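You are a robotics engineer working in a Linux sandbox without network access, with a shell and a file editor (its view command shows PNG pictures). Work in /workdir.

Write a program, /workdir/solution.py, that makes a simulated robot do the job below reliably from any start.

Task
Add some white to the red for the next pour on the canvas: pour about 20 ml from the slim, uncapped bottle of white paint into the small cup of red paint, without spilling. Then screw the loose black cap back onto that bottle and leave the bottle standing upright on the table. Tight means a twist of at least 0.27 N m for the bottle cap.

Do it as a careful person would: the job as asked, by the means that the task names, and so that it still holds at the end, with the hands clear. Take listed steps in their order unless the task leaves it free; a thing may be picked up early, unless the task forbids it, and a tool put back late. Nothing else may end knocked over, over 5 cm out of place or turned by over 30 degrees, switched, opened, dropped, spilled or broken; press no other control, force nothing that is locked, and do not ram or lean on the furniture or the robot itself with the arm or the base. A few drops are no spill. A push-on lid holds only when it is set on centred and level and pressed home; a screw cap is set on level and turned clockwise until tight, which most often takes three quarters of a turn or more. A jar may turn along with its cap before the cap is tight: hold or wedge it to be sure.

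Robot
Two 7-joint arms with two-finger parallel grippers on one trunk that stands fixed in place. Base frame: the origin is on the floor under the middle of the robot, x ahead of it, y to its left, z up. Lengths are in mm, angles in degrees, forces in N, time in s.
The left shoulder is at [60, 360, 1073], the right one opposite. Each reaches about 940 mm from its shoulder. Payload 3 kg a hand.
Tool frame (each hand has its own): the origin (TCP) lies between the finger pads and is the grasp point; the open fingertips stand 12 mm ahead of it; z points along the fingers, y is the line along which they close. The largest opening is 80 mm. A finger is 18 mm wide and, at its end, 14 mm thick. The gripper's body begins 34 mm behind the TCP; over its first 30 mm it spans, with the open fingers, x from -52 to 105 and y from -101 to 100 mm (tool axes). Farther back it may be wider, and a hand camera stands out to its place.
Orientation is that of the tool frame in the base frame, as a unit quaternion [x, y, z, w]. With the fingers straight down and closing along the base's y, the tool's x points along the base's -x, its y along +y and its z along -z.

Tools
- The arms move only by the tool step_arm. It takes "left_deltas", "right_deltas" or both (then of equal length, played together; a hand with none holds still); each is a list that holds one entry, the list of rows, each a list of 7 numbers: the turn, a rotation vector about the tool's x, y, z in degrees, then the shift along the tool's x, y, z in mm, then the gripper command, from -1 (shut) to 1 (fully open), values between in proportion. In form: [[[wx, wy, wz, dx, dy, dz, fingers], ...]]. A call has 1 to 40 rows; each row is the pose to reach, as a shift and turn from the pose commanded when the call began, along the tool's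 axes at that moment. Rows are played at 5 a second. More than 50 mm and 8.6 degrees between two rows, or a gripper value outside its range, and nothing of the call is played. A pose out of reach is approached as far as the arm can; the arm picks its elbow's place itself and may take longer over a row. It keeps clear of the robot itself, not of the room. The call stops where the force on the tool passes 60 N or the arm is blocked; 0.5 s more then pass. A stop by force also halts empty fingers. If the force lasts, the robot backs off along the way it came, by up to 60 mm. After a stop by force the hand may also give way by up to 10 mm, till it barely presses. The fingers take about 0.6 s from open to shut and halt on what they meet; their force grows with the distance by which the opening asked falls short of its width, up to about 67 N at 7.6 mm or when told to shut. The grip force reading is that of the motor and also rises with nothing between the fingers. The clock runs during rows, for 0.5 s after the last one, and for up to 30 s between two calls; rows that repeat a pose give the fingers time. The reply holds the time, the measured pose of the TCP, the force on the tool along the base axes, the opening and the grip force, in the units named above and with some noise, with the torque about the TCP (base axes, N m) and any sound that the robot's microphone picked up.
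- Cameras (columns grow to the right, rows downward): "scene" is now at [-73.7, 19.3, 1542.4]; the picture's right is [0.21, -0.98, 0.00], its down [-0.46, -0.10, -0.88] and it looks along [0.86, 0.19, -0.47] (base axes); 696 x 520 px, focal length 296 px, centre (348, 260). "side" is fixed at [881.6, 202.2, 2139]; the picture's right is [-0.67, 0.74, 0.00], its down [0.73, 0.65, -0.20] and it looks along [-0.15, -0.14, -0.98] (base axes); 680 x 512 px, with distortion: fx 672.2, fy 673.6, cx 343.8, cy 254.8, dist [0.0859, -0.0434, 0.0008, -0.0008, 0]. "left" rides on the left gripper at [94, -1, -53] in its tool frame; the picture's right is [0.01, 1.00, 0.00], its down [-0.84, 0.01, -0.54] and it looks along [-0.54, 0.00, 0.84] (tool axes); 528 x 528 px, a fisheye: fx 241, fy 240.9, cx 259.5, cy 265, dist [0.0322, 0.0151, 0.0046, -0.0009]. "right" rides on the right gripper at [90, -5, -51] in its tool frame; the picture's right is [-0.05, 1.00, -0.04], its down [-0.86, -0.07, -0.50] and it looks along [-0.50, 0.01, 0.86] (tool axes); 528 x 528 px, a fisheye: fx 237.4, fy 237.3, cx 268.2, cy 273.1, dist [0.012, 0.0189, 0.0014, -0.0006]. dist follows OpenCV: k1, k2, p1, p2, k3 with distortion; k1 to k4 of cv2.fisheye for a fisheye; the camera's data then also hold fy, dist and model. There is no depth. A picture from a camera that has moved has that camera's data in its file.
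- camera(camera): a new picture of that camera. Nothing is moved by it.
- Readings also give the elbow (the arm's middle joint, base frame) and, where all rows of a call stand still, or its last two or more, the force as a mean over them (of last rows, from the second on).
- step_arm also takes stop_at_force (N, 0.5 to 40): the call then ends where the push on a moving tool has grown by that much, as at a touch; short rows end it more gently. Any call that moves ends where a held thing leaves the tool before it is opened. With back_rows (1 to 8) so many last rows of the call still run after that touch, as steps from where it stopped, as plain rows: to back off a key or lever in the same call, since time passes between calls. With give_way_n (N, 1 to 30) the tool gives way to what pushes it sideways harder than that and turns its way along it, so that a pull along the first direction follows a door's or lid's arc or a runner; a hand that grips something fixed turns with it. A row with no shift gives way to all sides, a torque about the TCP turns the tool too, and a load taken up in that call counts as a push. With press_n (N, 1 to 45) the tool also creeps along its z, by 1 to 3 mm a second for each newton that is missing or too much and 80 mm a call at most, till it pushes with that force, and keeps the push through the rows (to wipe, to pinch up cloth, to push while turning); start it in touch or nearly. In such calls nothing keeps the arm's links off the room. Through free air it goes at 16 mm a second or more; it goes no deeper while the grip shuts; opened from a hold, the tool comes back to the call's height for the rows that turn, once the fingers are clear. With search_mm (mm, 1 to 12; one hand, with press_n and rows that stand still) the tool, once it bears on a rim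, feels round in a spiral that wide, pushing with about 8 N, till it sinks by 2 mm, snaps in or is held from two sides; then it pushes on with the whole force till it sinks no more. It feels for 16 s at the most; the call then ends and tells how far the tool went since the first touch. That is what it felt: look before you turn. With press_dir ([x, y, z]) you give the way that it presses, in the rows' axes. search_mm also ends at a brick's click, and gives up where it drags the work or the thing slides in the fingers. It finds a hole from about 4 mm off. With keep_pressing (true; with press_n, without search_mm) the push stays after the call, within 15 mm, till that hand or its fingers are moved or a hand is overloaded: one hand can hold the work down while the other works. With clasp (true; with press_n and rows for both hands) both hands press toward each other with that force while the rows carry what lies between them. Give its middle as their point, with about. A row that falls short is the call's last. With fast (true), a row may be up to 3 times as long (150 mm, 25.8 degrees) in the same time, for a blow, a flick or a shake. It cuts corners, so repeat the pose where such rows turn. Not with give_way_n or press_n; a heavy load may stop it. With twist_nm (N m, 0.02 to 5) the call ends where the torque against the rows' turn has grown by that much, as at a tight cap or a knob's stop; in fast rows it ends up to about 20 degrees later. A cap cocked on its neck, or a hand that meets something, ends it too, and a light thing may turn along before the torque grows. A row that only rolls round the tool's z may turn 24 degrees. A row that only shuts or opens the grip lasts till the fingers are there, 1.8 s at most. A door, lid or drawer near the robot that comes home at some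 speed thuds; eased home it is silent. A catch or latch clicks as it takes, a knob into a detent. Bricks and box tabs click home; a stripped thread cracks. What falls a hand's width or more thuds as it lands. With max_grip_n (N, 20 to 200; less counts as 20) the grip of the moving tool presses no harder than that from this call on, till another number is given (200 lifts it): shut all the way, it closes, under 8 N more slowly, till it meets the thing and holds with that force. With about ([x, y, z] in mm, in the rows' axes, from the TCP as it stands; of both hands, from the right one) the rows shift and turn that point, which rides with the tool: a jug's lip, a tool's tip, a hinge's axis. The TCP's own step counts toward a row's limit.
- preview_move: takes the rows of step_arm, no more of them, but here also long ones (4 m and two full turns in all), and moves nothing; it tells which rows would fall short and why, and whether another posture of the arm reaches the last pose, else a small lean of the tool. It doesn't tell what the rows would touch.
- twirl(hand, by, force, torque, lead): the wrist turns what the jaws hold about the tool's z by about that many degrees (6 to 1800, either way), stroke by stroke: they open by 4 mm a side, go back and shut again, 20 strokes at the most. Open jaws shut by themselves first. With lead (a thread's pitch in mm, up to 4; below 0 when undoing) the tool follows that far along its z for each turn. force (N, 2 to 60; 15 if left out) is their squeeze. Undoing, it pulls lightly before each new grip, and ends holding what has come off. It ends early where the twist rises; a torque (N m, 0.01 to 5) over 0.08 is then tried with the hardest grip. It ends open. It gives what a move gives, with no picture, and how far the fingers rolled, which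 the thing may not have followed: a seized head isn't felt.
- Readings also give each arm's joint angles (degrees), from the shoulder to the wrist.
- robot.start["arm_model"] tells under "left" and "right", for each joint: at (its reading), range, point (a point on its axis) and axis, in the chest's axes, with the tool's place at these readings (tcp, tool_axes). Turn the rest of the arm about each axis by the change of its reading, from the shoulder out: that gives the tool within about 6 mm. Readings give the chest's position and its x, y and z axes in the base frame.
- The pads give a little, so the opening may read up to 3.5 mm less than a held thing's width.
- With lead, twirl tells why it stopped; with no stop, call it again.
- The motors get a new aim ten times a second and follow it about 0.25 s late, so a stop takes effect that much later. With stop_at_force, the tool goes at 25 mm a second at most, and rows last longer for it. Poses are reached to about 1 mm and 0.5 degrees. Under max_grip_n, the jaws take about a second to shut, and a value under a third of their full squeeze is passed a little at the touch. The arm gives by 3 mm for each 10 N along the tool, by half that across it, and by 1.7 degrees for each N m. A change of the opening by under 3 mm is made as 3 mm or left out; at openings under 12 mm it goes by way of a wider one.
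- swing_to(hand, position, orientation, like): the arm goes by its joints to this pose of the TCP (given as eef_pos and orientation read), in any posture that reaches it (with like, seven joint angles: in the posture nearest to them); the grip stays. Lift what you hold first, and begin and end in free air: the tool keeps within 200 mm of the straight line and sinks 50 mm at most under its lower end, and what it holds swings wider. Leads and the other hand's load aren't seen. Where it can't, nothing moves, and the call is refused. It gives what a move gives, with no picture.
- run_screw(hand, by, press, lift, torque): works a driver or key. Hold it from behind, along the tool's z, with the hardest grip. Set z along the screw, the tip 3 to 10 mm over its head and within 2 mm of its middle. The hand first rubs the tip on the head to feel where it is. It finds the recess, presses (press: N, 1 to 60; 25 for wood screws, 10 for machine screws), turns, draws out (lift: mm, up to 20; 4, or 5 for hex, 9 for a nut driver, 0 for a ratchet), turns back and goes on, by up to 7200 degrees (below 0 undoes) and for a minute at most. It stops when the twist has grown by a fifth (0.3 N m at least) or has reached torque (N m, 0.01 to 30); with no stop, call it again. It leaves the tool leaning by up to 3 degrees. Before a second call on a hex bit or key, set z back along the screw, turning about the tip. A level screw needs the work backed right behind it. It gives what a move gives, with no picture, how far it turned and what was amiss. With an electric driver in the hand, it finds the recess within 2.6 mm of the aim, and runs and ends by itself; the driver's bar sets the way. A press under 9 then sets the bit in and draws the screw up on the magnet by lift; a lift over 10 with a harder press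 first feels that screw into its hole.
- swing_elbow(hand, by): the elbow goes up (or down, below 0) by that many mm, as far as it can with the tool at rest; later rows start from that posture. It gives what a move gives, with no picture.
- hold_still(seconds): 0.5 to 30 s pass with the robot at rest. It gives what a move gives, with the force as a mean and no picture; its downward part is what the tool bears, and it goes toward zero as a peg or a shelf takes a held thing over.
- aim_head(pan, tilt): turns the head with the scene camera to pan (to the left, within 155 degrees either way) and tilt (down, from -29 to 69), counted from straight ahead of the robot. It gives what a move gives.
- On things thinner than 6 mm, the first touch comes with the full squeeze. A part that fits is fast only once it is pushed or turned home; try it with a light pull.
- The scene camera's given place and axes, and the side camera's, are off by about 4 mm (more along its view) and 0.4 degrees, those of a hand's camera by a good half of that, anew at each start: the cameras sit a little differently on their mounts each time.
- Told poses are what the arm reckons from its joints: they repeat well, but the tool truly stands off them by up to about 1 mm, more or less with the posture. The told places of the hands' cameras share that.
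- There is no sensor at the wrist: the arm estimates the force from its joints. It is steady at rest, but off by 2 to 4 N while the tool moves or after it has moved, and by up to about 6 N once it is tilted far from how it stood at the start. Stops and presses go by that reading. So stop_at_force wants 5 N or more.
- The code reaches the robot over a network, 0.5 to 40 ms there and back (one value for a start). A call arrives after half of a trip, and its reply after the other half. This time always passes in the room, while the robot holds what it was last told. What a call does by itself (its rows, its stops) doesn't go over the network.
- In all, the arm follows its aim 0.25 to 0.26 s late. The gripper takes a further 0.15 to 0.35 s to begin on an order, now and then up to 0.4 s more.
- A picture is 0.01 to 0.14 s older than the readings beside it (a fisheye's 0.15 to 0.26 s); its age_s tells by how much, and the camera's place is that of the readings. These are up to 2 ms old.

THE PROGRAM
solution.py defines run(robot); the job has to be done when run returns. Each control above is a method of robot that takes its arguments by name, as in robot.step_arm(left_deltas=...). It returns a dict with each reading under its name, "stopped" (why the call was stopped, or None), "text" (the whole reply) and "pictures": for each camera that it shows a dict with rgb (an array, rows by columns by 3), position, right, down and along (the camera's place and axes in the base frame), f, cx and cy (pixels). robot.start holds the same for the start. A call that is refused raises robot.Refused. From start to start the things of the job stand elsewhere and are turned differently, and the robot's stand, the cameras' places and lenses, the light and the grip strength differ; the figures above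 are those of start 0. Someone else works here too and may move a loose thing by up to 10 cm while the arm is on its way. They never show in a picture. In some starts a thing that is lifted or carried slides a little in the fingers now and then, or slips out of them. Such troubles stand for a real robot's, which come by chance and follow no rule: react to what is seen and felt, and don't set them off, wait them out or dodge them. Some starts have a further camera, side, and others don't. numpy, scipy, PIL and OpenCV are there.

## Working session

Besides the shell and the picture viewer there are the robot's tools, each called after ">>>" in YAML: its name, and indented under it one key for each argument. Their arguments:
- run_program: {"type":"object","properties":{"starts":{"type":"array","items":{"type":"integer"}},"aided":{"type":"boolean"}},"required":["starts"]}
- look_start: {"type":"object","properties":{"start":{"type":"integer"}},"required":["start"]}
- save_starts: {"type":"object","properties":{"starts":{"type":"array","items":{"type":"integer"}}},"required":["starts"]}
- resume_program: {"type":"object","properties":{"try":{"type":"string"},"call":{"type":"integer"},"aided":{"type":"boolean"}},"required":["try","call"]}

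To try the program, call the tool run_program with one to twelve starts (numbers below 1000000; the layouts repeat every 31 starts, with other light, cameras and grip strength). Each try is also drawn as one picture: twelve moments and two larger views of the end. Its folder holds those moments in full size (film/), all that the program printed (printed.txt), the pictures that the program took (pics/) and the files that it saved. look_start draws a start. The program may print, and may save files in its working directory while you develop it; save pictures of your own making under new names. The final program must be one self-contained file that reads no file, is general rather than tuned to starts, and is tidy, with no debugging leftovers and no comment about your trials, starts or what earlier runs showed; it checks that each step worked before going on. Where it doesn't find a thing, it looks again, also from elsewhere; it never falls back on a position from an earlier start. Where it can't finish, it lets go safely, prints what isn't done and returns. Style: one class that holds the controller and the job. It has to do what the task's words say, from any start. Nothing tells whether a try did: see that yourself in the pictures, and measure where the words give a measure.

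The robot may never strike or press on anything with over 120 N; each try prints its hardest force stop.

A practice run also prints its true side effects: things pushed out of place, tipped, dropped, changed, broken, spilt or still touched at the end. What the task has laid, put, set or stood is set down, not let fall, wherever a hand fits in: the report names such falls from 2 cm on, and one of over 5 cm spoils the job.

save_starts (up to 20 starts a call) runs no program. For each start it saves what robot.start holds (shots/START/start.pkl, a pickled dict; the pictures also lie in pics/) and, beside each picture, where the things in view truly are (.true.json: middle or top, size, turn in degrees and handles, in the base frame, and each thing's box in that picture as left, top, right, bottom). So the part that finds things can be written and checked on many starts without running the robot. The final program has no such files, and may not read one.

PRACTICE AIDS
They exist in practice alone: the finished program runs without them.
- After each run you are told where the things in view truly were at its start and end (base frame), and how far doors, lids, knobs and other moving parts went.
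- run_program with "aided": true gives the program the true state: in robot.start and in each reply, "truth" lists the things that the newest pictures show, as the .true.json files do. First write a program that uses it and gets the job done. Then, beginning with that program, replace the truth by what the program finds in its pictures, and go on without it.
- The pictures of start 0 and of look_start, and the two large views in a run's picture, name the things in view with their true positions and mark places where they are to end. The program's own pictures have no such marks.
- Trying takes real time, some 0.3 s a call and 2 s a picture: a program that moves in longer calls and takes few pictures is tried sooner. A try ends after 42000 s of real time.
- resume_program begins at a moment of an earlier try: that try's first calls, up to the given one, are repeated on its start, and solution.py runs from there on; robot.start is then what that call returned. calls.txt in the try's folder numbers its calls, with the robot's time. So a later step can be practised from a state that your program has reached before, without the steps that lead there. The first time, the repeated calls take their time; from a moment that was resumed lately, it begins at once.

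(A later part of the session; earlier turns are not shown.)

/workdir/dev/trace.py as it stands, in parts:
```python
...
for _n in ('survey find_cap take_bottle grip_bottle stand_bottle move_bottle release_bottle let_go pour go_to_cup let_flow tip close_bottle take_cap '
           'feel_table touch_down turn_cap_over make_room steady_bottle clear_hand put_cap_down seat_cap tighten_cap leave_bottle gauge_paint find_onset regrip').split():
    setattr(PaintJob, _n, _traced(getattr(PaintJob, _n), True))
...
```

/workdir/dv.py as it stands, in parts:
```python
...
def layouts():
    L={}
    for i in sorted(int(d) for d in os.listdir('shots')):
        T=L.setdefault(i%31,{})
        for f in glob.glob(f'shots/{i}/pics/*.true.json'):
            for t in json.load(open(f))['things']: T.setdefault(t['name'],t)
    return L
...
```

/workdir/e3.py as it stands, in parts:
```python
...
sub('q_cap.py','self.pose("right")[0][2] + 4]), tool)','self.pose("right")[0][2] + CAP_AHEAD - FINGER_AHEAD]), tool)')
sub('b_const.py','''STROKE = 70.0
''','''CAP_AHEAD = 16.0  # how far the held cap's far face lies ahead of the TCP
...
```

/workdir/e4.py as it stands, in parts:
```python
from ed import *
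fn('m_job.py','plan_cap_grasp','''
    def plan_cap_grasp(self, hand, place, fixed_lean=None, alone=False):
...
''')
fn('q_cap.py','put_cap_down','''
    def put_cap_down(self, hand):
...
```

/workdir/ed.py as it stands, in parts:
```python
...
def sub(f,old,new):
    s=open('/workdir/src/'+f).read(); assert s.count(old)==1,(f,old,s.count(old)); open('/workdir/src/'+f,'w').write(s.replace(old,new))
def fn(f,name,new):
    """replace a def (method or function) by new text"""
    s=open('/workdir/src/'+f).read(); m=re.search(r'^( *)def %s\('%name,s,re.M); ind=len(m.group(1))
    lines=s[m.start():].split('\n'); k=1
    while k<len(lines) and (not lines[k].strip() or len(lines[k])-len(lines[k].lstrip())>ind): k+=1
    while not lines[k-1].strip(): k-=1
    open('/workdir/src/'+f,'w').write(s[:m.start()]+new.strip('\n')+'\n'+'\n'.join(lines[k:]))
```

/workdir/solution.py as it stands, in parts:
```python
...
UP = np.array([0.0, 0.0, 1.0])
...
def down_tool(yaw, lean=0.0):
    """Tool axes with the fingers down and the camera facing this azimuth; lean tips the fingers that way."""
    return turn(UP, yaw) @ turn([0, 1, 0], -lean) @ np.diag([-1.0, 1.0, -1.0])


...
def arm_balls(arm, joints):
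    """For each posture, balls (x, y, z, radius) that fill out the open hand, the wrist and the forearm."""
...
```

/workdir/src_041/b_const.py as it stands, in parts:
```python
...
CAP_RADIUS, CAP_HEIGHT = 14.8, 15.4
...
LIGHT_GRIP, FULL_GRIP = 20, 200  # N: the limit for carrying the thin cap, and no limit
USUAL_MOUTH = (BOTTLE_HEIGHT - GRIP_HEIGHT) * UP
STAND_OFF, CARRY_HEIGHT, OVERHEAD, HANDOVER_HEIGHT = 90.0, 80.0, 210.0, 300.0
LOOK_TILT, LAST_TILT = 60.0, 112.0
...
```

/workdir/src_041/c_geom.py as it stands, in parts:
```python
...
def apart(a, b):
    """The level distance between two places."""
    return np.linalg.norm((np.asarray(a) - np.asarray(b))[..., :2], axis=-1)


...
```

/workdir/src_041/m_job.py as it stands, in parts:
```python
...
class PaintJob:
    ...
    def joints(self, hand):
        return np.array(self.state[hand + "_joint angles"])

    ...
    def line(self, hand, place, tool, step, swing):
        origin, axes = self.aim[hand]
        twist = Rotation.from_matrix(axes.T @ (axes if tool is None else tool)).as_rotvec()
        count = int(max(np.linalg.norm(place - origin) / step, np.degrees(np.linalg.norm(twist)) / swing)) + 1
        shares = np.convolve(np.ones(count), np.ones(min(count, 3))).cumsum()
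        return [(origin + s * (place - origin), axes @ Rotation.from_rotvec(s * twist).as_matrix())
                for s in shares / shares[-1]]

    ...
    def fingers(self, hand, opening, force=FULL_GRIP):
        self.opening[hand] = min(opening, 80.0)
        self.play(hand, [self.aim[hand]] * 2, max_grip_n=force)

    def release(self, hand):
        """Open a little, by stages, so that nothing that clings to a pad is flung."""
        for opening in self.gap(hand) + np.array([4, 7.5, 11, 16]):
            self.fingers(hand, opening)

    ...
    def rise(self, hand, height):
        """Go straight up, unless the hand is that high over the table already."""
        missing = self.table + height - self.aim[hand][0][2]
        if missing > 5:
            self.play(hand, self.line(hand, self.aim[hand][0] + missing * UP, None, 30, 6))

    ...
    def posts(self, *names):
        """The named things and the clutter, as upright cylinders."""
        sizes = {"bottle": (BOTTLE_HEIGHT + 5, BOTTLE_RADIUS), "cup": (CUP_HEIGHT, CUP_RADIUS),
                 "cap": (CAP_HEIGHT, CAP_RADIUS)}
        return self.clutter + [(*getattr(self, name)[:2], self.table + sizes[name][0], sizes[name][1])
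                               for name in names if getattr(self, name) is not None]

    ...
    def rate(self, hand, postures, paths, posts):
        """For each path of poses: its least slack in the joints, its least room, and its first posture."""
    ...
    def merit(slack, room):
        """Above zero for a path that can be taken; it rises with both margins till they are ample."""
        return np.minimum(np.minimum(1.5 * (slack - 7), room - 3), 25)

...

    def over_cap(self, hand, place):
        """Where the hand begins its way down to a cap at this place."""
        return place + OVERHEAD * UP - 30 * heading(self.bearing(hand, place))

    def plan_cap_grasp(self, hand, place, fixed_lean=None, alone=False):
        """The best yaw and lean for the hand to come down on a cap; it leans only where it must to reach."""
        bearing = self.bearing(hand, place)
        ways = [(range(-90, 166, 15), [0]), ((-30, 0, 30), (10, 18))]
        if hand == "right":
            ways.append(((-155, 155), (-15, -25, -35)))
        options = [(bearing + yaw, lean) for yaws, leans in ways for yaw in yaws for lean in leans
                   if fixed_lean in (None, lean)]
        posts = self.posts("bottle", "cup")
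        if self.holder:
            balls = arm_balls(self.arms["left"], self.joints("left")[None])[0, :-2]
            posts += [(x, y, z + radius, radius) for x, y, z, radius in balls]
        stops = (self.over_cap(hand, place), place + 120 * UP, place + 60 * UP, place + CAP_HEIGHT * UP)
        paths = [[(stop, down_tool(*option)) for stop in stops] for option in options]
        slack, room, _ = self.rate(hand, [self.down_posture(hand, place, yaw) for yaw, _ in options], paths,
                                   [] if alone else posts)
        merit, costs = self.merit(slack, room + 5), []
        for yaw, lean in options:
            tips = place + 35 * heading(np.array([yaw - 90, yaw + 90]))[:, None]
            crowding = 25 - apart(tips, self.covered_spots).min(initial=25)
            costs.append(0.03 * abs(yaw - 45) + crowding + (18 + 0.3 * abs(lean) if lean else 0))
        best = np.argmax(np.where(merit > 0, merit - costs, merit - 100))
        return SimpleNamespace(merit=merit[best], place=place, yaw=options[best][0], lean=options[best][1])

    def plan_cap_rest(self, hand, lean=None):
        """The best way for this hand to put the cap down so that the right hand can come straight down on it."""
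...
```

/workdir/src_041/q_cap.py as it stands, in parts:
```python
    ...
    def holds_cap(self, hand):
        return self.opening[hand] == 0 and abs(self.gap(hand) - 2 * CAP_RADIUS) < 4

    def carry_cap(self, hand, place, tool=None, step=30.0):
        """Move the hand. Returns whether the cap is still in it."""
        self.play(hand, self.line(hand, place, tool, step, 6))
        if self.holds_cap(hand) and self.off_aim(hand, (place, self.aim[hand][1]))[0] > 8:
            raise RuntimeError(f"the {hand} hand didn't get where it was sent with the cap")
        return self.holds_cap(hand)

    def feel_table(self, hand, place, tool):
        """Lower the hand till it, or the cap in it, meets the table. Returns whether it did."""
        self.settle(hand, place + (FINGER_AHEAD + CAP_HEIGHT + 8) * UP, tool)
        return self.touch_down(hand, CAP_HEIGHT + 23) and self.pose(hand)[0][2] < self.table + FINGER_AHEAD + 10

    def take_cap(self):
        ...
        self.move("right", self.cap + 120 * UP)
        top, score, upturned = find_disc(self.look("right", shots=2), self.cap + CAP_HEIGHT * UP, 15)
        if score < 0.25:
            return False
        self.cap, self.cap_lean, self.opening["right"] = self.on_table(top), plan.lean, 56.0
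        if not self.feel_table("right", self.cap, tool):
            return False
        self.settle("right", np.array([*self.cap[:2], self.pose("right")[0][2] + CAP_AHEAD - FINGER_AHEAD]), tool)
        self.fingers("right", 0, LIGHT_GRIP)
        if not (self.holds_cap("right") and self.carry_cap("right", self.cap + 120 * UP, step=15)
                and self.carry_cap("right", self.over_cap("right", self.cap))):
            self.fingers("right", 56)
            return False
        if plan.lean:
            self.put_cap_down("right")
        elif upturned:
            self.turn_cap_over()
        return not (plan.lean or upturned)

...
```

>>> resume_program:
  try: "041_start1027"
  call: 146
  aided: true

```text
start 1027: the program ran to its end; ended at 168 s after 10 calls; force stops 0; side effects: bottle white/cap on the floor; bottle white is still touched; picture: runs/043_start1027/film.png
truly, at the start (base frame, mm): white paint bottle middle [759.0, 28.0, 880.0], turned 160.0 degrees; red paint cup middle [885.0, 422.0, 830.0], turned -152.0 degrees; bottle cap middle [868.0, -77.0, 811.0], turned -57.0 degrees
truly, at the end (base frame, mm): white paint bottle middle [787.0, 182.0, 880.0], turned -175.0 degrees; red paint cup middle [885.0, 422.0, 830.0], turned -152.0 degrees; green paint cup middle [1006.0, 240.0, 830.0], turned -133.0 degrees; green-tipped stir stick middle [1015.0, 263.0, 851.0], turned 69.0 degrees; scale tare button middle [1002.0, 29.0, 822.0], slid to -0.0 (shut 0.0, open 2.0); scale middle [1102.0, 9.0, 812.0], turned -134.0 degrees; blue-tipped stir stick middle [1168.0, 158.0, 849.0], turned 145.0 degrees; sponge middle [1114.0, -204.0, 820.0]; blue paint cup middle [1186.0, 146.0, 830.0], turned -110.0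 degrees; yellow-tipped stir stick middle [1213.0, 258.0, 852.0], turned 160.0 degrees
truly, parts that move: scale tare button slides from 0 (shut) to 2 (open) mm: -0 at the start, -0 to -0 on the way, -0 at the end; spray bottle trigger turns from 0 (shut) to 20 (open) degrees: -0 at the start, -0 to -0 on the way, -0 at the end; orange pot lid turns from 0 (shut) to 130 (open) degrees: -0 at the start, -0 to -0 on the way, -0 at the end
start 162.5 [781.8, -111.3, 1013.5] [0.975, -0.052, 0.217, 0.011] 19.8 0.0 stopped in row 4 (right hand): the held thing left the tool; the commanded pose is now the measured one ['heard: thud, thud'] []
cam None None None None None None [] []
cam None None None None None None [] []
cam None None None None None None [] []
cam None None None None None None [] []
cam None None None None None None [] []
```

>>> resume_program:
  try: "041_start1027"
  call: 144
  aided: true

```text
start 1027: the program ran to its end; ended at 163 s after 10 calls; force stops 0; side effects: bottle white is still touched; bottle white/cap is still touched; picture: runs/044_start1027/film.png
truly, at the start (base frame, mm): white paint bottle middle [759.0, 28.0, 880.0], turned 160.0 degrees; red paint cup middle [885.0, 422.0, 830.0], turned -152.0 degrees; bottle cap middle [868.0, -77.0, 811.0], turned -57.0 degrees
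truly, at the end (base frame, mm): white paint bottle middle [787.0, 182.0, 880.0], turned -175.0 degrees; red paint cup middle [885.0, 422.0, 830.0], turned -152.0 degrees; bottle cap middle [868.0, -77.0, 912.0], turned -57.0 degrees; scale tare button middle [1002.0, 29.0, 822.0], slid to -0.0 (shut 0.0, open 2.0); green paint cup middle [1006.0, 240.0, 830.0], turned -133.0 degrees; green-tipped stir stick middle [1015.0, 263.0, 851.0], turned 69.0 degrees; scale middle [1102.0, 9.0, 812.0], turned -134.0 degrees; sponge middle [1114.0, -204.0, 820.0]; blue-tipped stir stick middle [1168.0, 158.0, 849.0], turned 145.0 degrees; blue paint cup middle [1186.0, 146.0, 830.0], turned -110.0 degrees; water spray bottle middle [1241.0, -251.0, 908.0], turned -109.0 degrees; yellow-tipped stir stick middle [1213.0, 258.0, 852.0], turned 160.0 degrees; clear mixing cup middle [1294.0, -23.0, 830.0], turned -105.0 degrees; clear mixing cup middle [1277.0, 71.0, 830.0], turned -117.0 degrees
truly, parts that move: scale tare button slides from 0 (shut) to 2 (open) mm: -0 at the start, -0 to -0 on the way, -0 at the end; spray bottle trigger turns from 0 (shut) to 20 (open) degrees: -0 at the start, -0 to -0 on the way, -0 at the end; orange pot lid turns from 0 (shut) to 130 (open) degrees: -0 at the start, -0 to -0 on the way, -0 at the end
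start 158.4 [868.2, -77.9, 923.9] [0.975, -0.048, 0.215, 0.011] 29.5 18.2 None [] [('bottle cap', [868.0, -78.0, 913.0], 0)]
cam None None None None None None [] [('bottle cap', [868.0, -78.0, 913.0], 0)]
cam None None None None None None [] [('bottle cap', [868.0, -77.0, 912.0], 0)]
cam None None None None None None [] [('bottle cap', [868.0, -77.0, 913.0], 0)]
cam None None None None None None [] [('bottle cap', [868.0, -77.0, 912.0], 0)]
cam None None None None None None [] [('bottle cap', [868.0, -77.0, 912.0], 0)]
```

```bash
cd /workdir && cp solution_041.py solution.py; ls -d runs/04[3-9]*; ls runs/043*/pics | head -30
```

```text
runs/043_start1027
runs/044_start1027
172_right.json
172_right.png
174_right.json
174_right.png
176_right.json
176_right.png
178_right.json
178_right.png
180_right.json
180_right.png
```

```bash
cd /workdir && for r in 33 34 35 37 38; do for d in runs/0${r}_start*; do [ -f $d/log.txt ] && echo "$(basename $d) put=$(grep -c '> put_cap_down' $d/log.txt) flip=$(grep -c '> turn_cap_over' $d/log.txt) room=$(grep -c '> make_room' $d/log.txt)"; done; done | awk '{printf "%s | ", $0} END {print ""}' | cut -c1-2500; echo; grep -H "held thing left" runs/0*/log.txt | grep "right hand" | sed 's/; the commanded pose is now the measured one//; s/runs.//; s/.log.txt//' | cut -c1-220; echo; grep -H "plan_cap_rest" runs/0[23]*/log.txt | sed 's/runs.//; s/.log.txt//' | cut -c1-150 | tail -30; cat src/o_bottle.py
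```

```text
033_start507 put=0 flip=0 room=0 | 033_start508 put=1 flip=0 room=0 | 033_start509 put=0 flip=0 room=0 | 033_start510 put=1 flip=0 room=0 | 033_start511 put=0 flip=0 room=0 | 033_start512 put=0 flip=0 room=0 | 033_start513 put=0 flip=0 room=0 | 033_start514 put=0 flip=0 room=0 | 033_start515 put=0 flip=0 room=0 | 033_start516 put=1 flip=0 room=0 | 033_start517 put=0 flip=0 room=0 | 033_start518 put=0 flip=0 room=0 | 034_start519 put=0 flip=0 room=0 | 034_start520 put=0 flip=0 room=1 | 034_start521 put=1 flip=0 room=0 | 034_start522 put=0 flip=0 room=0 | 034_start523 put=0 flip=0 room=0 | 034_start524 put=0 flip=0 room=1 | 034_start525 put=1 flip=0 room=0 | 034_start526 put=0 flip=0 room=0 | 034_start527 put=0 flip=0 room=0 | 034_start528 put=0 flip=0 room=0 | 035_start513 put=0 flip=0 room=0 | 035_start520 put=0 flip=0 room=0 | 035_start523 put=0 flip=0 room=0 | 035_start524 put=0 flip=0 room=0 | 035_start525 put=1 flip=0 room=0 | 035_start527 put=0 flip=0 room=0 | 035_start529 put=0 flip=0 room=0 | 035_start530 put=0 flip=0 room=0 | 035_start558 put=0 flip=0 room=0 | 035_start589 put=0 flip=0 room=0 | 

011_start3:55 58.2 step_arm ['stopped in row 5 (right hand): the held thing left the tool']
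011_start3:RuntimeError: the right hand didn't get where it was sent (stopped in row 5 (right hand): the held thing left the tool)
025_start11:153 153.2      step_arm ['heard: thud', 'stopped in row 9 (right hand): the held thing left the tool'] [764.5 -193.4 915.0] [0.0 0.9 -1.9] 0.00
029_start31:76 96.1      step_arm ['heard: thud', 'stopped in row 6 (right hand): the held thing left the tool'] [772.1 -130.3 1095.2] [0.4 1.2 0.2] 7.30
032_start501:155 168.7      step_arm ['heard: thud', 'stopped in row 6 (right hand): the held thing left the tool'] [736.1 -145.9 1017.2] [-2.4 -0.5 -2.1] 17.90
032_start501:176 195.7      step_arm ['heard: thud', 'stopped in row 4 (right hand): the held thing left the tool'] [712.3 -90.4 1017.8] [-1.9 -1.7 0.6] 0.00
032_start504:206 221.4      step_arm ['stopped in row 5 (right hand): the held thing left the tool'] [809.9 -187.9 882.8] [1.1 -1.6 2.2] 0.00
033_start509:208 228.3      step_arm ['heard: thud', 'stopped in row 6 (right hand): the held thing left the tool'] [739.9 -237.9 1018.7] [-0.9 -0.1 0.0] 0.00
033_start510:313 351.6      step_arm ['heard: thud', 'stopped in row 9 (right hand): the held thing left the tool'] [813.6 -119.9 914.2] [0.4 0.7 -1.4] 19.40
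033_start512:209 228.8      step_arm ['stopped in row 6 (right hand): the held thing left the tool'] [738.8 -229.0 1000.1] [0.8 -2.0 0.6] 0.00
033_start515:154 164.5      step_arm ['stopped in row 7 (right hand): the held thing left the tool'] [733.1 -261.6 902.2] [-0.6 -0.1 -0.9] 0.00
033_start515:178 190.7      step_arm ['heard: thud', 'stopped in row 5 (right hand): the held thing left the tool'] [705.8 -266.0 994.0] [0.3 -0.3 -0.5] 0.00
039_start531:98 129.4      step_arm ['heard: thud', 'stopped in row 5 (right hand): the held thing left the tool'] [779.6 -111.1 988.6] [-0.2 -0.7 -0.8] 20.90
039_start531:119 155.4      step_arm ['heard: thud', 'stopped in row 6 (right hand): the held thing left the tool'] [763.1 -115.0 1012.6] [-0.4 -0.7 -2.0] 18.20
039_start531:136 176.8      step_arm ['stopped in row 8 (right hand): the held thing left the tool'] [782.4 -114.6 916.3] [0.3 -0.6 -1.8] 25.90
042_start1027:146 164.0      step_arm ['stopped in row 5 (right hand): the held thing left the tool'] [800.8 -105.4 848.6] [0.2 -1.4 0.4] 24.80
042_start1027:164 190.7      step_arm ['heard: thud', 'stopped in row 4 (right hand): the held thing left the tool'] [802.9 -115.6 976.1] [0.0 -1.5 0.0] 9.80

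031_start34:75 94.3   = plan_cap_rest {merit=5.55 place=[725.0 -180.0 792.1] yaw=-39.08 lean=18}
031_start34:88 130.1   = plan_cap_rest {merit=5.55 place=[725.0 -180.0 792.1] yaw=-39.08 lean=18}
031_start34:118 175.2   = plan_cap_rest {merit=5.55 place=[725.0 -180.0 792.1] yaw=-39.08 lean=18}
031_start34:131 209.6   = plan_cap_rest {merit=5.55 place=[725.0 -180.0 792.1] yaw=-39.08 lean=18}
031_start42:74 98.2   = plan_cap_rest {merit=24.85 place=[710.0 -165.0 797.4] yaw=-8.92 lean=18}
031_start42:87 135.7   = plan_cap_rest {merit=24.85 place=[710.0 -165.0 797.4] yaw=-8.92 lean=18}
031_start42:121 184.7   = plan_cap_rest {merit=24.42 place=[711.0 -165.0 797.4] yaw=-8.88 lean=18}
031_start42:134 219.0   = plan_cap_rest {merit=24.42 place=[711.0 -165.0 797.4] yaw=-8.88 lean=18}
031_start51:66 76.5   = plan_cap_rest {merit=25.00 place=[815.0 -120.0 805.1] yaw=47.64 lean=18}
031_start51:107 132.0   = plan_cap_rest {merit=25.00 place=[770.0 -45.0 805.1] yaw=0.31 lean=10}
031_start51:117 164.4   = plan_cap_rest {merit=25.00 place=[770.0 -45.0 805.1] yaw=0.31 lean=10}
031_start51:150 211.3   = plan_cap_rest {merit=25.00 place=[769.0 -44.0 805.1] yaw=0.33 lean=10}
031_start51:162 244.9   = plan_cap_rest {merit=25.00 place=[769.0 -44.0 805.1] yaw=0.33 lean=10}
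032_start500:145 158.2   = plan_cap_rest {merit=25.00 place=[800.0 -105.0 802.1] yaw=174.01 lean=-25}
033_start508:372 412.4   = plan_cap_rest {merit=25.00 place=[830.0 -150.0 798.6] yaw=45.26 lean=18}
033_start510:284 312.8   = plan_cap_rest {merit=25.00 place=[815.0 -120.0 794.0] yaw=47.64 lean=10}
033_start516:213 225.2   = plan_cap_rest {merit=25.00 place=[815.0 -120.0 800.2] yaw=47.64 lean=18}
034_start521:226 265.1   = plan_cap_rest {merit=14.87 place=[815.0 -120.0 806.4] yaw=-12.38 lean=10}
034_start525:164 188.7   = plan_cap_rest {merit=25.00 place=[815.0 -120.0 795.2] yaw=-12.36 lean=10}
035_start525:164 183.1   = plan_cap_rest {merit=25.00 place=[815.0 -120.0 795.9] yaw=-12.36 lean=10}
039_start531:68 85.0   = plan_cap_rest {merit=25.00 place=[800.0 -105.0 803.3] yaw=174.02 lean=-25}
039_start532:78 96.6   = plan_cap_rest {merit=25.00 place=[695.0 -90.0 806.6] yaw=39.68 lean=0}
039_start532:89 132.4   = plan_cap_rest {merit=25.00 place=[695.0 -90.0 806.6] yaw=39.68 lean=0}
039_start532:115 171.7   = plan_cap_rest {merit=25.00 place=[697.0 -90.0 806.6] yaw=39.76 lean=0}
039_start532:126 206.5   = plan_cap_rest {merit=25.00 place=[697.0 -90.0 806.6] yaw=39.76 lean=0}
039_start533:73 91.5   = plan_cap_rest {merit=16.59 place=[725.0 -75.0 806.6] yaw=41.80 lean=0}
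039_start533:85 125.0   = plan_cap_rest {merit=16.59 place=[725.0 -75.0 806.6] yaw=41.80 lean=0}
039_start533:116 172.2   = plan_cap_rest {merit=16.17 place=[726.0 -74.0 806.6] yaw=41.90 lean=0}
039_start533:129 207.7   = plan_cap_rest {merit=16.17 place=[726.0 -74.0 806.6] yaw=41.90 lean=0}

    # ------------------------------------------------------------ handling the bottle

    def hold_bottle(self):
        """Get the bottle into the left hand. One that stands awkwardly for it is moved first."""
        if self.holder:
            return
        plan = self.plan_hold()
        if plan.merit <= 0:
            fetch = max((self.plan_grasp(hand, side) for hand in HANDS for side in (1, -1) if not self.holds_cap(hand)),
                        key=lambda fetch: min(fetch.merit, self.plan_stand(fetch.hand, fetch.side, "regrasp").merit))
            self.take_bottle(fetch)
            self.move_bottle("regrasp")
            self.let_go()
            plan = self.plan_hold()
        self.take_bottle(plan)

    def take_bottle(self, plan):
        if plan.merit < -3:
            raise RuntimeError("no hand can get at the bottle and on to the cup")
        hand, ahead = plan.hand, heading(plan.yaw)
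        self.wrist_side, self.grip_yaw = plan.side, plan.yaw
        self.swing(hand, self.bottle + (GRIP_HEIGHT + OVERHEAD) * UP - STAND_OFF * ahead, level_tool(plan.yaw),
                   plan.posture)
        self.shift(hand, (130 - OVERHEAD) * UP)
        found_again = any(apart(place, self.bottle) < 15 for place in self.doubted)
        self.doubted.append(self.bottle)
        for back in (STAND_OFF, 55, 0):
            self.sight_bottle(hand, strict=not found_again)
            self.move(hand, self.bottle + GRIP_HEIGHT * UP - back * ahead, step=20)
        self.grip_bottle(hand)
        self.doubted.clear()

    def grip_bottle(self, hand):
        """Centre the open hand on the standing bottle and close it."""
        self.mouth, self.lean = USUAL_MOUTH, 0.0
        seen = self.see_mouth(hand, (10, 6, 8))
        if seen is None:
            raise RuntimeError("the bottle isn't between the fingers")
        place, frame = self.hand_frame(hand)
        mouth = place + frame @ seen[0]
        self.table_readings.append(mouth[2] - BOTTLE_HEIGHT)
        self.correct_table(np.median(self.table_readings))
        self.settle(hand, place + frame @ np.clip(seen[0] - USUAL_MOUTH, [-12, -8, -5], 12), level_tool(self.grip_yaw))
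        if hand == "left" and not self.gauged:
            self.gauge_paint(mouth)
        self.fingers(hand, GRIP_OPENING)
        self.holder = hand
        self.check_grip()
        place, frame = self.hand_frame(hand)
        self.bottle = self.on_table(place + frame @ self.mouth)

    def check_grip(self, view=None):
        """Follow the bottle's place in the fingers. In a view of the tipped bottle, only a clear slide counts."""
        if self.gap(self.holder) < GRIP_OPENING + 4:
            raise RuntimeError("the bottle isn't in the fingers")
        seen = self.see_mouth(self.holder, (8, 0.7, 8) if view else (14, 0.7, 16), view)
        if np.linalg.norm(seen[0] - USUAL_MOUTH) > 14 if seen else view is None:
            raise RuntimeError("the bottle has slid in the fingers")
        if seen and (view is None or np.linalg.norm(seen[0] - self.mouth) > 3):
            self.mouth, self.lean = seen

    def lift_bottle(self):
        if not self.lifted:
            self.lifted = True
            self.shift(self.holder, CARRY_HEIGHT * UP, step=10)
        self.check_grip()

    def stand_bottle(self, spot, yaw, sag=0.0):
        """Carry the bottle to a spot and feel for the table there. It may hang lower than is known by up to sag."""
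        hand, place = self.holder, spot + BOTTLE_HEIGHT * UP - turn(UP, yaw) @ self.mouth
        above = place + (CARRY_HEIGHT + (sag if apart(place, self.aim[hand][0]) > 20 else 0)) * UP
        self.rise(hand, above[2] - self.table)
        self.move(hand, above, level_tool(yaw), step=30)
        self.move(hand, place + (sag + 22) * UP, step=20)
        for _ in range(2):
            touched = self.touch_down(hand, self.aim[hand][0][2] - place[2] + 15)
            if touched and self.pose(hand)[0][2] - place[2] < sag + 8:
                self.bottle, self.grip_yaw, self.lifted = spot, yaw, False
                return
        self.move(hand, above, step=20)
        raise RuntimeError("the bottle didn't come down on the table")

    def move_bottle(self, purpose):
        """Stand the bottle on the best spot, and keep hold of it there."""
        plan = self.plan_stand(self.holder, self.wrist_side, purpose)
        if self.holder == "left" and apart(plan.spot, self.aim["right"][0]) < 190:
            self.park("right")
        self.lift_bottle()
        self.stand_bottle(plan.spot, plan.yaw)
        self.check_grip()
        if np.linalg.norm(self.mouth - USUAL_MOUTH) > 4 or abs(self.lean) > 2.5:
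            self.regrip()

    def regrip(self):
        hand = self.release_bottle()
        self.move(hand, self.bottle + GRIP_HEIGHT * UP, step=10)
        self.grip_bottle(hand)

    def release_bottle(self):
        """Open the hand round the standing bottle; a bottle that clings to a pad is gripped and let go anew."""
        hand = self.holder
        for _ in range(4):
            self.release(hand)
            seen = self.see_mouth(hand, (6, 12, 5))
            if seen is None or abs(seen[0][1]) < 4.5:
                break
            self.fingers(hand, GRIP_OPENING)
        self.fingers(hand, 80)
        self.holder, self.lifted, self.mouth, self.lean = None, False, USUAL_MOUTH, 0.0
        return hand

    def back_off(self, hand):
        place, frame = self.hand_frame(hand)
        self.shift(hand, -np.clip(STAND_OFF - (self.bottle - place) @ frame[:, 0], 0, STAND_OFF) * frame[:, 0], step=15)

    def clear_hand(self, hand):
        """Take the hand away from what it has let go of."""
        if self.opening[hand] < 46:
            self.fingers(hand, 46)
        if self.pose(hand)[1][2, 2] > -0.7:
            self.back_off(hand)
            self.rise(hand, GRIP_HEIGHT + OVERHEAD)
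        elif self.table is not None:
            self.rise(hand, OVERHEAD + 15)
        self.opening[hand] = 80.0
        self.park(hand)

    def let_go(self):
        """Set down what the hands hold and take them out of the way."""
        for hand in ("right", "left"):
            if self.holds_cap(hand) and not self.cap_on:
                self.put_cap_down(hand)
            if hand == self.holder:
                if self.lifted and self.gap(hand) > GRIP_OPENING + 4:
                    self.stand_bottle(self.bottle, self.grip_yaw, sag=70)
                self.release_bottle()
            self.clear_hand(hand)
```

```bash
cd /workdir && sed -n '1,/def find_cap/p' src/n_look.py; cat ed.py; cat dev/nopour.py; python - <<'E'
from dv import *
L=layouts()
for k,T in sorted(L.items()):
    if 'bottle cap' in T:
        c=np.array(T['bottle cap']['centre']); print(k,c[:2],round(float(apart(c,[60,-360,0]))),end=' | ')
E
```

```text
    # ------------------------------------------------------------ looking

    def look(self, camera, wait=0.5, shots=1):
        """A view from the camera once all is at rest; several shots are averaged against the grain."""
        self.call("hold_still", seconds=wait)
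        pictures = [self.call("camera", camera=camera)["pictures"][camera] for _ in range(shots)]
        view = make_view({**pictures[-1], "rgb": np.mean([picture["rgb"] for picture in pictures], 0)})
        if camera in HANDS:
            (place, tool), gap = self.pose(camera), self.gap(camera)
            if self.camera_offsets.get(camera) is None and gap > 78:
                self.camera_offsets[camera] = camera_offset(seen_from(view, place, tool), gap)
            if self.camera_offsets.get(camera) is not None:
                view.place = view.place + tool @ self.camera_offsets[camera]
            view.valid = clear_sight(seen_from(view, place, tool), gap)
        if camera not in self.colour_casts:
            self.colour_casts[camera] = colour_cast(view)
        add_planes(view, self.colour_casts[camera])
        return view

    def look_around(self, aside):
        """Views of the table's front from both hands and, last, from the head."""
        views = []
        for hand, places in (("left", [[600, 290, 1100]]), ("right", [[660, -40, 1080], [600, -230, 1080]])):
            for place in places:
                self.hover(hand, np.add(place, aside))
                views.append(self.look(hand))
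            self.park(hand)
        self.call("aim_head", pan=4, tilt=40)
        return views + [self.look("scene")]

    def survey(self):
        """Find the cup, the bottle and the cap, and see what else is on the table."""
        def feet(step, heights):
            return grid(np.arange(610, 1000, step), np.arange(-350, 540, step), heights).reshape(-1, 3)

        spots = feet(4, [0])
        doubts = sum((apart(spots, place) < 40 for place in self.doubted), np.zeros(len(spots)))
        for aside in ([0, 0, 0], [-50, 90, -30], [60, -80, -30]):
            views = self.look_around(aside)
            cup, cup_score = find_cup(views, feet(6, [self.table] if self.table else TABLE_HEIGHTS))
            bottle, bottle_score = find_bottle(views, spots[doubts < 2] + cup[2] * UP, 6)
            if min(cup_score, bottle_score) > 0.21:
                break
            doubts[:] = 0
        else:
            raise RuntimeError(f"the {'bottle' if cup_score > 0.21 else 'cup'} isn't to be seen standing")
        self.table = self.table or cup[2]
        self.cup, self.bottle = self.on_table(cup), self.on_table(bottle)
        self.map_table(views)
        if not self.cap_on:
            self.find_cap()
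            self.park("right")

    def on_table(self, place):
        return np.array([place[0], place[1], self.table])

    def correct_table(self, height):
        self.table = height
        for places in (self.bottle, self.cup, self.cap, self.free_spots):
            if places is not None:
                places[..., 2] = height

    def behind_edge(self, places):
        return (places - self.edge[0]) @ self.edge[1]

    def map_table(self, views):
        """Note the other paint cups, the covered parts of the table, and the spots that are free."""
        cells = grid(np.arange(560, 1100, 5), np.arange(-420, 560, 5), [self.table])[:, :, 0]
        self.edge = front_edge(views[:-1], self.table)
        inside = self.behind_edge(cells)
        others = (inside > 25) & (apart(cells, self.bottle) > 50) & (apart(cells, self.cup) > 60)
        covered = ndimage.binary_opening(unlike_table(views, cells)[0] & others)
        tall = ndimage.binary_opening(unlike_table(views, cells + 35 * UP)[1] & others, np.ones((7, 7)))
        free = (5 * ndimage.distance_transform_edt(~covered & ~tall) > 45) & (inside > 55)
        free &= (cells[..., 0] < 840) & (np.abs(cells[..., 1]) < 270)
        sparse = cells[::3, ::3]
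        self.clutter = [(x, y, self.table + 95, 12) for x, y, _ in sparse[tall[::3, ::3]]]
        self.covered_spots = cells[covered]
        self.free_spots = np.vstack([sparse[free[::3, ::3]], self.bottle])

    def find_cap(self):
import re
def sub(f,old,new):
    s=open('/workdir/src/'+f).read(); assert s.count(old)==1,(f,old,s.count(old)); open('/workdir/src/'+f,'w').write(s.replace(old,new))
def fn(f,name,new):
    """replace a def (method or function) by new text"""
    s=open('/workdir/src/'+f).read(); m=re.search(r'^( *)def %s\('%name,s,re.M); ind=len(m.group(1))
    lines=s[m.start():].split('\n'); k=1
    while k<len(lines) and (not lines[k].strip() or len(lines[k])-len(lines[k].lstrip())>ind): k+=1
    while not lines[k-1].strip(): k-=1
    open('/workdir/src/'+f,'w').write(s[:m.start()]+new.strip('\n')+'\n'+'\n'.join(lines[k:]))

def _no_flow(s, plan, wanted): s.poured = 20; s.portions = 1; s.gauged = False
Dev.let_flow = _no_flow
0 [ 799. -122.] 776 | 1 [ 755. -220.] 709 | 2 [ 745. -256.] 693 | 3 [ 788. -240.] 738 | 5 [ 767. -137.] 741 | 6 [ 789. -117.] 768 | 7 [ 806. -182.] 767 | 8 [ 811. -190.] 770 | 9 [ 752. -156.] 721 | 10 [ 769. -160.] 737 | 11 [ 765. -193.] 725 | 13 [ 770. -233.] 721 | 14 [ 826. -101.] 809 | 15 [ 752. -261.] 699 | 16 [ 768. -226.] 721 | 17 [ 787. -158.] 755 | 18 [ 758. -187.] 719 | 19 [ 731. -261.] 678 | 20 [ 856. -118.] 832 | 21 [772. -77.] 766 | 22 [ 780. -131.] 756 | 23 [ 819. -139.] 791 | 24 [ 776. -196.] 735 | 25 [ 833. -131.] 806 | 26 [ 817. -281.] 761 | 27 [ 786. -261.] 733 | 28 [ 830. -172.] 793 | 29 [ 839. -141.] 809 | 30 [ 797. -187.] 757 | 
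```

```bash
cd /workdir && python - <<'E'
from ed import *
sub('b_const.py','STAND_OFF, CARRY_HEIGHT, OVERHEAD, HANDOVER_HEIGHT = 90.0, 80.0, 210.0, 300.0',
 'STAND_OFF, LOW_CARRY, CARRY_HEIGHT, OVERHEAD, HANDOVER_HEIGHT = 90.0, 50.0, 80.0, 210.0, 300.0')
sub('m_job.py','''        posts = self.posts("bottle", "cup")
        if self.holder:
            balls = arm_balls(self.arms["left"], self.joints("left")[None])[0, :-2]
            posts += [(x, y, z + radius, radius) for x, y, z, radius in balls]
''','')
sub('m_job.py','[] if alone else posts)','[] if alone else self.posts_round_cap())')
sub('m_job.py','''    def over_cap(self, hand, place):''','''    def posts_round_cap(self):
        """What the hand that has the cap must keep clear of, the arm that holds the bottle included."""
        balls = arm_balls(self.arms["left"], self.joints("left")[None])[0, :-2] if self.holder else []
        return self.posts("bottle", "cup") + [(x, y, z + radius, radius) for x, y, z, radius in balls]

    def over_cap(self, hand, place):''')
sub('q_cap.py','''        self.fingers("right", 0, LIGHT_GRIP)
        if not (self.holds_cap''','''        self.fingers("right", 0, LIGHT_GRIP)
        if plan.lean and self.holds_cap("right") and self.draw_cap_near():
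            return False
        if not (self.holds_cap''')
fn('q_cap.py','put_cap_down','''
    def draw_cap_near(self):
        """Move the cap to a handier spot, so low that it can't fall far. Returns whether the way was clear for it."""
        self.rise("right", LOW_CARRY)
        plan = self.plan_cap_rest("right", self.cap_lean)
        path = self.line("right", plan.place + LOW_CARRY * UP, down_tool(plan.yaw, plan.lean), 10, 10)
        slack, room, _ = self.rate("right", [self.joints("right")], [path], self.posts_round_cap())
        if (self.merit(slack, room + 5)[0] < -3
                or any((apart(place, self.covered_spots) < CAP_RADIUS).any() for place, _ in path)):
            return False
        self.lay_cap("right", plan, [])
        return True

    def put_cap_down(self, hand):
        self.rise(hand, OVERHEAD)
        plan = self.plan_cap_rest(hand, self.cap_lean)
        self.lay_cap(hand, plan, [self.over_cap(hand, plan.place), plan.place + 120 * UP])

    def lay_cap(self, hand, plan, stops):
        """Carry the cap by way of these stops, feel it down onto the table and let go."""
        tool, self.cap = down_tool(plan.yaw, plan.lean), plan.place
        if all(self.carry_cap(hand, stop, tool) for stop in [*stops, self.cap + LOW_CARRY * UP]):
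            self.feel_table(hand, self.cap, tool)
            self.release(hand)
        self.fingers(hand, 56)
''')
E
sed -i "s/put_cap_down seat_cap/put_cap_down draw_cap_near seat_cap/" dev/trace.py
cat src/*.py | awk 'length>120'; cat src/*.py dev/trace.py dev/nopour.py > solution.py; python -c "import solution"
```

```text
(no output)
```

>>> run_program:
  starts: [2019,2027,2029,2035,2040,2044]
  aided: true

```text
start 2019: the program ran to its end; ended at 566 s after 416 calls; force stops 0; side effects: none; picture: runs/045_start2019/film.png
truly, at the start (base frame, mm): white paint bottle middle [759.0, 29.0, 880.0], turned 160.0 degrees; red paint cup middle [885.0, 422.0, 830.0], turned -152.0 degrees
truly, at the end (base frame, mm): white paint bottle middle [785.0, -89.0, 880.0], turned 171.0 degrees; red paint cup middle [885.0, 422.0, 830.0], turned -152.0 degrees
truly, parts that move: scale tare button slides from 0 (shut) to 2 (open) mm: -0 at the start, -0 to -0 on the way, -0 at the end; spray bottle trigger turns from 0 (shut) to 20 (open) degrees: -0 at the start, -0 to -0 on the way, -0 at the end; orange pot lid turns from 0 (shut) to 130 (open) degrees: -0 at the start, -0 to -0 on the way, -0 at the end
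Setback in screwing the cap on: the bottle has slid in the fingers
Setback in screwing the cap on: the bottle has slid in the fingers
Setback in screwing the cap on: the bottle has slid in the fingers
Done: about 20 ml poured, the cap is tight and the bottle stands.

start 2027: the program ran to its end; ended at 366 s after 280 calls; force stops 0; side effects: none; picture: runs/045_start2027/film.png
truly, at the start (base frame, mm): white paint bottle middle [808.0, 111.0, 875.0], turned -19.0 degrees; red paint cup middle [765.0, 22.0, 824.0], turned -166.0 degrees; bottle cap middle [864.0, -120.0, 806.0], turned -93.0 degrees
truly, at the end (base frame, mm): white paint bottle middle [783.0, -149.0, 875.0], turned -11.0 degrees; red paint cup middle [765.0, 22.0, 824.0], turned -166.0 degrees; bottle cap middle [783.0, -149.0, 947.0], turned 18.0 degrees
truly, parts that move: scale tare button slides from 0 (shut) to 2 (open) mm: -0 at the start, -0 to -0 on the way, -0 at the end; spray bottle trigger turns from 0 (shut) to 20 (open) degrees: -0 at the start, -0 to -0 on the way, -0 at the end; orange pot lid turns from 0 (shut) to 130 (open) degrees: -0 at the start, -0 to -0 on the way, -0 at the end
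Done: about 20 ml poured, the cap is tight and the bottle stands.

start 2029: the program ran to its end; ended at 272 s after 193 calls; force stops 0; side effects: none; picture: runs/045_start2029/film.png
truly, at the start (base frame, mm): white paint bottle middle [801.0, 96.0, 870.0], turned 90.0 degrees; red paint cup middle [749.0, 210.0, 820.0], turned -146.0 degrees; bottle cap middle [826.0, -101.0, 802.0], turned -135.0 degrees
truly, at the end (base frame, mm): white paint bottle middle [710.0, 90.0, 870.0], turned 67.0 degrees; red paint cup middle [749.0, 210.0, 820.0], turned -146.0 degrees; bottle cap middle [710.0, 90.0, 942.0], turned -43.0 degrees
truly, parts that move: scale tare button slides from 0 (shut) to 2 (open) mm: -0 at the start, -0 to -0 on the way, -0 at the end; spray bottle trigger turns from 0 (shut) to 20 (open) degrees: -0 at the start, -0 to -0 on the way, -0 at the end; orange pot lid turns from 0 (shut) to 130 (open) degrees: -0 at the start, -0 to -0 on the way, -0 at the end
Done: about 20 ml poured, the cap is tight and the bottle stands.

start 2035: the program ran to its end; ended at 266 s after 196 calls; force stops 0; side effects: none; picture: runs/045_start2035/film.png
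truly, at the start (base frame, mm): white paint bottle middle [848.0, 112.0, 879.0], turned 119.0 degrees; red paint cup middle [832.0, 350.0, 829.0], turned -48.0 degrees; bottle cap middle [856.0, -118.0, 810.0], turned -26.0 degrees
truly, at the end (base frame, mm): white paint bottle middle [783.0, -90.0, 879.0], turned 111.0 degrees; red paint cup middle [832.0, 350.0, 829.0], turned -48.0 degrees
truly, parts that move: scale tare button slides from 0 (shut) to 2 (open) mm: -0 at the start, -0 to -0 on the way, -0 at the end; spray bottle trigger turns from 0 (shut) to 20 (open) degrees: -0 at the start, -0 to -0 on the way, -0 at the end; orange pot lid turns from 0 (shut) to 130 (open) degrees: -0 at the start, -0 to -0 on the way, -0 at the end
Done: about 20 ml poured, the cap is tight and the bottle stands.

start 2040: the program ran to its end; ended at 289 s after 222 calls; force stops 0; side effects: none; picture: runs/045_start2040/film.png
truly, at the start (base frame, mm): white paint bottle middle [875.0, 30.0, 883.0], turned 161.0 degrees; red paint cup middle [726.0, 196.0, 833.0], turned -147.0 degrees; bottle cap middle [834.0, -130.0, 815.0], turned -108.0 degrees
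truly, at the end (base frame, mm): white paint bottle middle [780.0, -90.0, 883.0], turned 143.0 degrees; red paint cup middle [726.0, 196.0, 833.0], turned -147.0 degrees
truly, parts that move: scale tare button slides from 0 (shut) to 2 (open) mm: -0 at the start, -0 to -0 on the way, -0 at the end; orange pot lid turns from 0 (shut) to 130 (open) degrees: -0 at the start, -0 to -0 on the way, -0 at the end; spray bottle trigger turns from 0 (shut) to 20 (open) degrees: -0 at the start, -0 to -0 on the way, -0 at the end
Done: about 20 ml poured, the cap is tight and the bottle stands.

start 2044: the program ran to its end; ended at 281 s after 204 calls; force stops 0; side effects: none; picture: runs/045_start2044/film.png
truly, at the start (base frame, mm): white paint bottle middle [757.0, 56.0, 873.0], turned -149.0 degrees; red paint cup middle [753.0, 226.0, 823.0], turned 149.0 degrees; bottle cap middle [839.0, -141.0, 804.0], turned -56.0 degrees
truly, at the end (base frame, mm): white paint bottle middle [784.0, -89.0, 873.0], turned -154.0 degrees; red paint cup middle [753.0, 226.0, 823.0], turned 149.0 degrees
truly, parts that move: scale tare button slides from 0 (shut) to 2 (open) mm: -0 at the start, -0 to -0 on the way, -0 at the end; spray bottle trigger turns from 0 (shut) to 20 (open) degrees: -0 at the start, -0 to -0 on the way, -0 at the end
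Done: about 20 ml poured, the cap is tight and the bottle stands.
```

```bash
cd /workdir && cp solution_041.py solution.py; for s in 2019 2027 2029 2035 2040 2044; do echo == $s; W=170 ./lg 45 $s "draw_cap|put_cap|plan_cap_rest|feel_table|held thing|thud|= tighten" | sed 's/; the commanded pose is now the measured one//'; done
```

```text
== 2019
128 137.1 > feel_table right [868 -76 803.5] <a>
133 144.8   = feel_table True
136 148.4 > draw_cap_near
137 149.6   = plan_cap_rest {merit=25 place=[815 -105 803.5] yaw=173.66 lean=-25}
138 152.3 > feel_table right [815 -105 803.5] <a>
140 156.2   = feel_table True
145 162.9   = draw_cap_near True
156 176 > feel_table right [816 -105 803.5] <a>
159 182.4   = feel_table True
169 198.1 > put_cap_down right
169 198.1   = plan_cap_rest {merit=12.50 place=[816 -105 803.5] yaw=48.64 lean=0}
172 206.8      step_arm ['stopped in row 5 (right hand): the held thing left the tool'] [815.3 -104.6 852.3] [1.1 -0.8 1] 19.5
355 446.2 > feel_table right [816 -105 803.5] <a>
359 453.2   = feel_table True
402 548.1   = tighten_cap True
== 2027
194 210.2 > feel_table right [865 -119 798.6] <a>
196 215.7   = feel_table True
201 221.5 > draw_cap_near
202 222.7   = plan_cap_rest {merit=25 place=[815 -120 798.6] yaw=47.63 lean=18}
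203 226 > feel_table right [815 -120 798.6] <a>
206 230.3   = feel_table True
211 236.1   = draw_cap_near True
222 246.1 > feel_table right [816 -120 798.6] <a>
224 251.8   = feel_table True
266 348   = tighten_cap True
== 2029
112 114.3 > feel_table right [827 -99 795.4] <a>
115 120.8   = feel_table True
120 126.5 > draw_cap_near
121 127.6   = plan_cap_rest {merit=25 place=[815 -120 795.4] yaw=47.64 lean=10}
122 129.9 > feel_table right [815 -120 795.4] <a>
127 135.9   = feel_table True
132 141.9   = draw_cap_near True
143 151.5 > feel_table right [814 -119 795.4] <a>
146 158.1   = feel_table True
179 253.3   = tighten_cap True
== 2035
110 114.3 > feel_table right [857 -117 802.1] <a>
112 119.8   = feel_table True
115 123.3 > draw_cap_near
116 124.4   = plan_cap_rest {merit=25 place=[815 -120 802.1] yaw=47.62 lean=18}
117 126.9 > feel_table right [815 -120 802.1] <a>
121 132   = feel_table True
126 137.7   = draw_cap_near True
137 147.5 > feel_table right [816 -121 802.1] <a>
142 155.3   = feel_table True
182 247.5   = tighten_cap True
== 2040
115 117.7 > feel_table right [834 -131 807.1] <a>
119 124.8   = feel_table True
123 129.8 > draw_cap_near
124 130.9   = plan_cap_rest {merit=12.92 place=[815 -120 807.1] yaw=-12.37 lean=10}
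125 134.1 > feel_table right [815 -120 807.1] <a>
128 138.5   = feel_table True
133 144   = draw_cap_near True
144 154.9 > feel_table right [815 -120 807.1] <a>
149 162.6   = feel_table True
208 271.2   = tighten_cap True
== 2044
113 117.5 > feel_table right [840 -140 796.9] <a>
118 125.5   = feel_table True
123 131.5 > draw_cap_near
124 132.6   = plan_cap_rest {merit=25 place=[830 -150 796.9] yaw=45.25 lean=10}
125 134.4 > feel_table right [830 -150 796.9] <a>
127 138.2   = feel_table True
132 143.4   = draw_cap_near True
143 153.2 > feel_table right [830 -150 796.9] <a>
145 159   = feel_table True
190 263.4   = tighten_cap True
```

```bash
cd /workdir && grep -n "! close_bottle" runs/045_start2019/log.txt | cut -d: -f1 | while read n; do sed -n "$((n-17)),${n}p" runs/045_start2019/log.txt | sed 's/cup\[[^]]*\] t0 *//; s/the force on the tool changed.*one/FORCE/' | cut -c1-150; echo ----; done
```

```text
150 171.2 pic 42 r273 right [694.8 -145.7 1053.0] 79.70 bottle[783.0, 178.0, 880.0] t1 cap[815.0, -106.0, 811.0] t0
151 171.2 pic 43 r274 right [694.8 -145.7 1053.0] 79.70 bottle[783.0, 178.0, 880.0] t1 cap[815.0, -106.0, 811.0] t0
151 171.2   = find_disc ([816.0 -105.0 818.9] 0.60 False)
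155 176.0 pic 44 r281 right [815.1 -105.1 923.5] 79.70 bottle[783.0, 178.0, 880.0] t1 cap[815.0, -106.0, 811.0] t0
156 176.0 pic 45 r282 right [815.1 -105.1 923.5] 79.70 bottle[783.0, 178.0, 880.0] t1 cap[815.0, -106.0, 811.0] t0
156 176.0   = find_disc ([816.0 -105.0 818.9] 0.68 False)
156 176.0 > feel_table right [816.0 -105.0 803.5] <a>
158 179.0 > touch_down right 38.40
159 182.4      step_arm ["stopped in row 14 (right hand): the force on the tool changed by as much as was asked; the commanded pose now lies on the ro
159 182.4   = touch_down True
159 182.4   = feel_table True
165 191.0   = take_cap True
165 191.0 > move_bottle screw
165 191.0   = plan_stand {merit=25.00 spot=[785.0 -90.0 803.5] yaw=6.17}
169 198.1 pic 46 r320 left [782.7 177.8 942.9] 50.80 bottle[785.0, 178.0, 944.0] t0 cap[498.0, -420.0, 1122.0] t0
169 198.1   = match_wires ([1.2 -0.1 76.8 -1.0] 0.59)
169 198.1 ! move_bottle RuntimeError('the bottle has slid in the fingers')
169 198.1 ! close_bottle RuntimeError('the bottle has slid in the fingers')
----
218 274.9   = sight_bottle None
219 276.7 > grip_bottle left
221 277.7 pic 58 r414 left [785.4 179.6 862.5] 80.00 bottle[785.0, 178.0, 880.0] t0 cap[815.0, -106.0, 811.0] t0
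221 277.7   = match_wires ([-1.5 -1.4 93.0 0.0] 0.56)
226 281.9 pic 59 r418 left [784.5 177.3 862.5] 51.50 bottle[785.0, 178.0, 880.0] t0 cap[815.0, -106.0, 811.0] t0
226 281.9   = match_wires ([0.0 0.5 93.0 0.0] 0.59)
226 281.9   = check_grip None
226 281.9 > move_bottle wait
226 281.9   = plan_stand {merit=25.00 spot=[785.0 165.0 803.5] yaw=22.94}
229 286.1 pic 60 r425 left [784.8 177.4 942.9] 51.10 bottle[783.0, 177.0, 915.0] t0 cap[815.0, -106.0, 811.0] t0
229 286.1   = match_wires ([-1.2 0.9 94.7 2.0] 0.23)
229 286.1   = match_wires ([10.0 0.3 95.6 7.0] 0.29)
229 286.1   = match_wires ([14.5 1.7 96.8 -7.0] 0.31)
229 286.1   = match_wires ([15.5 0.9 94.8 10.5] 0.36)
229 286.1   = match_wires ([10.8 1.2 97.2 -8.5] 0.28)
229 286.1 ! move_bottle RuntimeError('the bottle has slid in the fingers')
229 286.1 ! steady_bottle RuntimeError('the bottle has slid in the fingers')
229 286.1 ! close_bottle RuntimeError('the bottle has slid in the fingers')
----
273 345.7   = sight_bottle None
274 347.5 > grip_bottle left
276 348.5 pic 72 r488 left [784.2 179.8 862.2] 80.00 bottle[784.0, 178.0, 880.0] t0 cap[815.0, -106.0, 811.0] t0
276 348.5   = match_wires ([-1.0 -2.6 93.2 0.5] 0.62)
283 354.3 pic 73 r494 left [784.0 177.3 862.4] 51.10 bottle[784.0, 177.0, 880.0] t0 cap[815.0, -106.0, 811.0] t0
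283 354.3   = match_wires ([0.0 0.2 93.0 0.0] 0.66)
283 354.3   = check_grip None
283 354.3 > move_bottle wait
283 354.3   = plan_stand {merit=25.00 spot=[785.0 165.0 803.5] yaw=22.94}
286 358.4 pic 74 r500 left [783.4 177.4 942.2] 51.10 bottle[784.0, 177.0, 940.0] t0 cap[815.0, -106.0, 811.0] t0
286 358.4   = match_wires ([-0.8 0.2 76.3 -0.5] 0.53)
286 358.4   = match_wires ([-0.5 0.0 76.3 -0.5] 0.49)
286 358.4   = match_wires ([-1.8 0.2 77.3 0.0] 0.47)
286 358.4   = match_wires ([2.2 0.5 76.3 3.0] 0.41)
286 358.4   = match_wires ([-3.5 0.5 77.0 -4.0] 0.37)
286 358.4 ! move_bottle RuntimeError('the bottle has slid in the fingers')
286 358.4 ! steady_bottle RuntimeError('the bottle has slid in the fingers')
286 358.4 ! close_bottle RuntimeError('the bottle has slid in the fingers')
----
```

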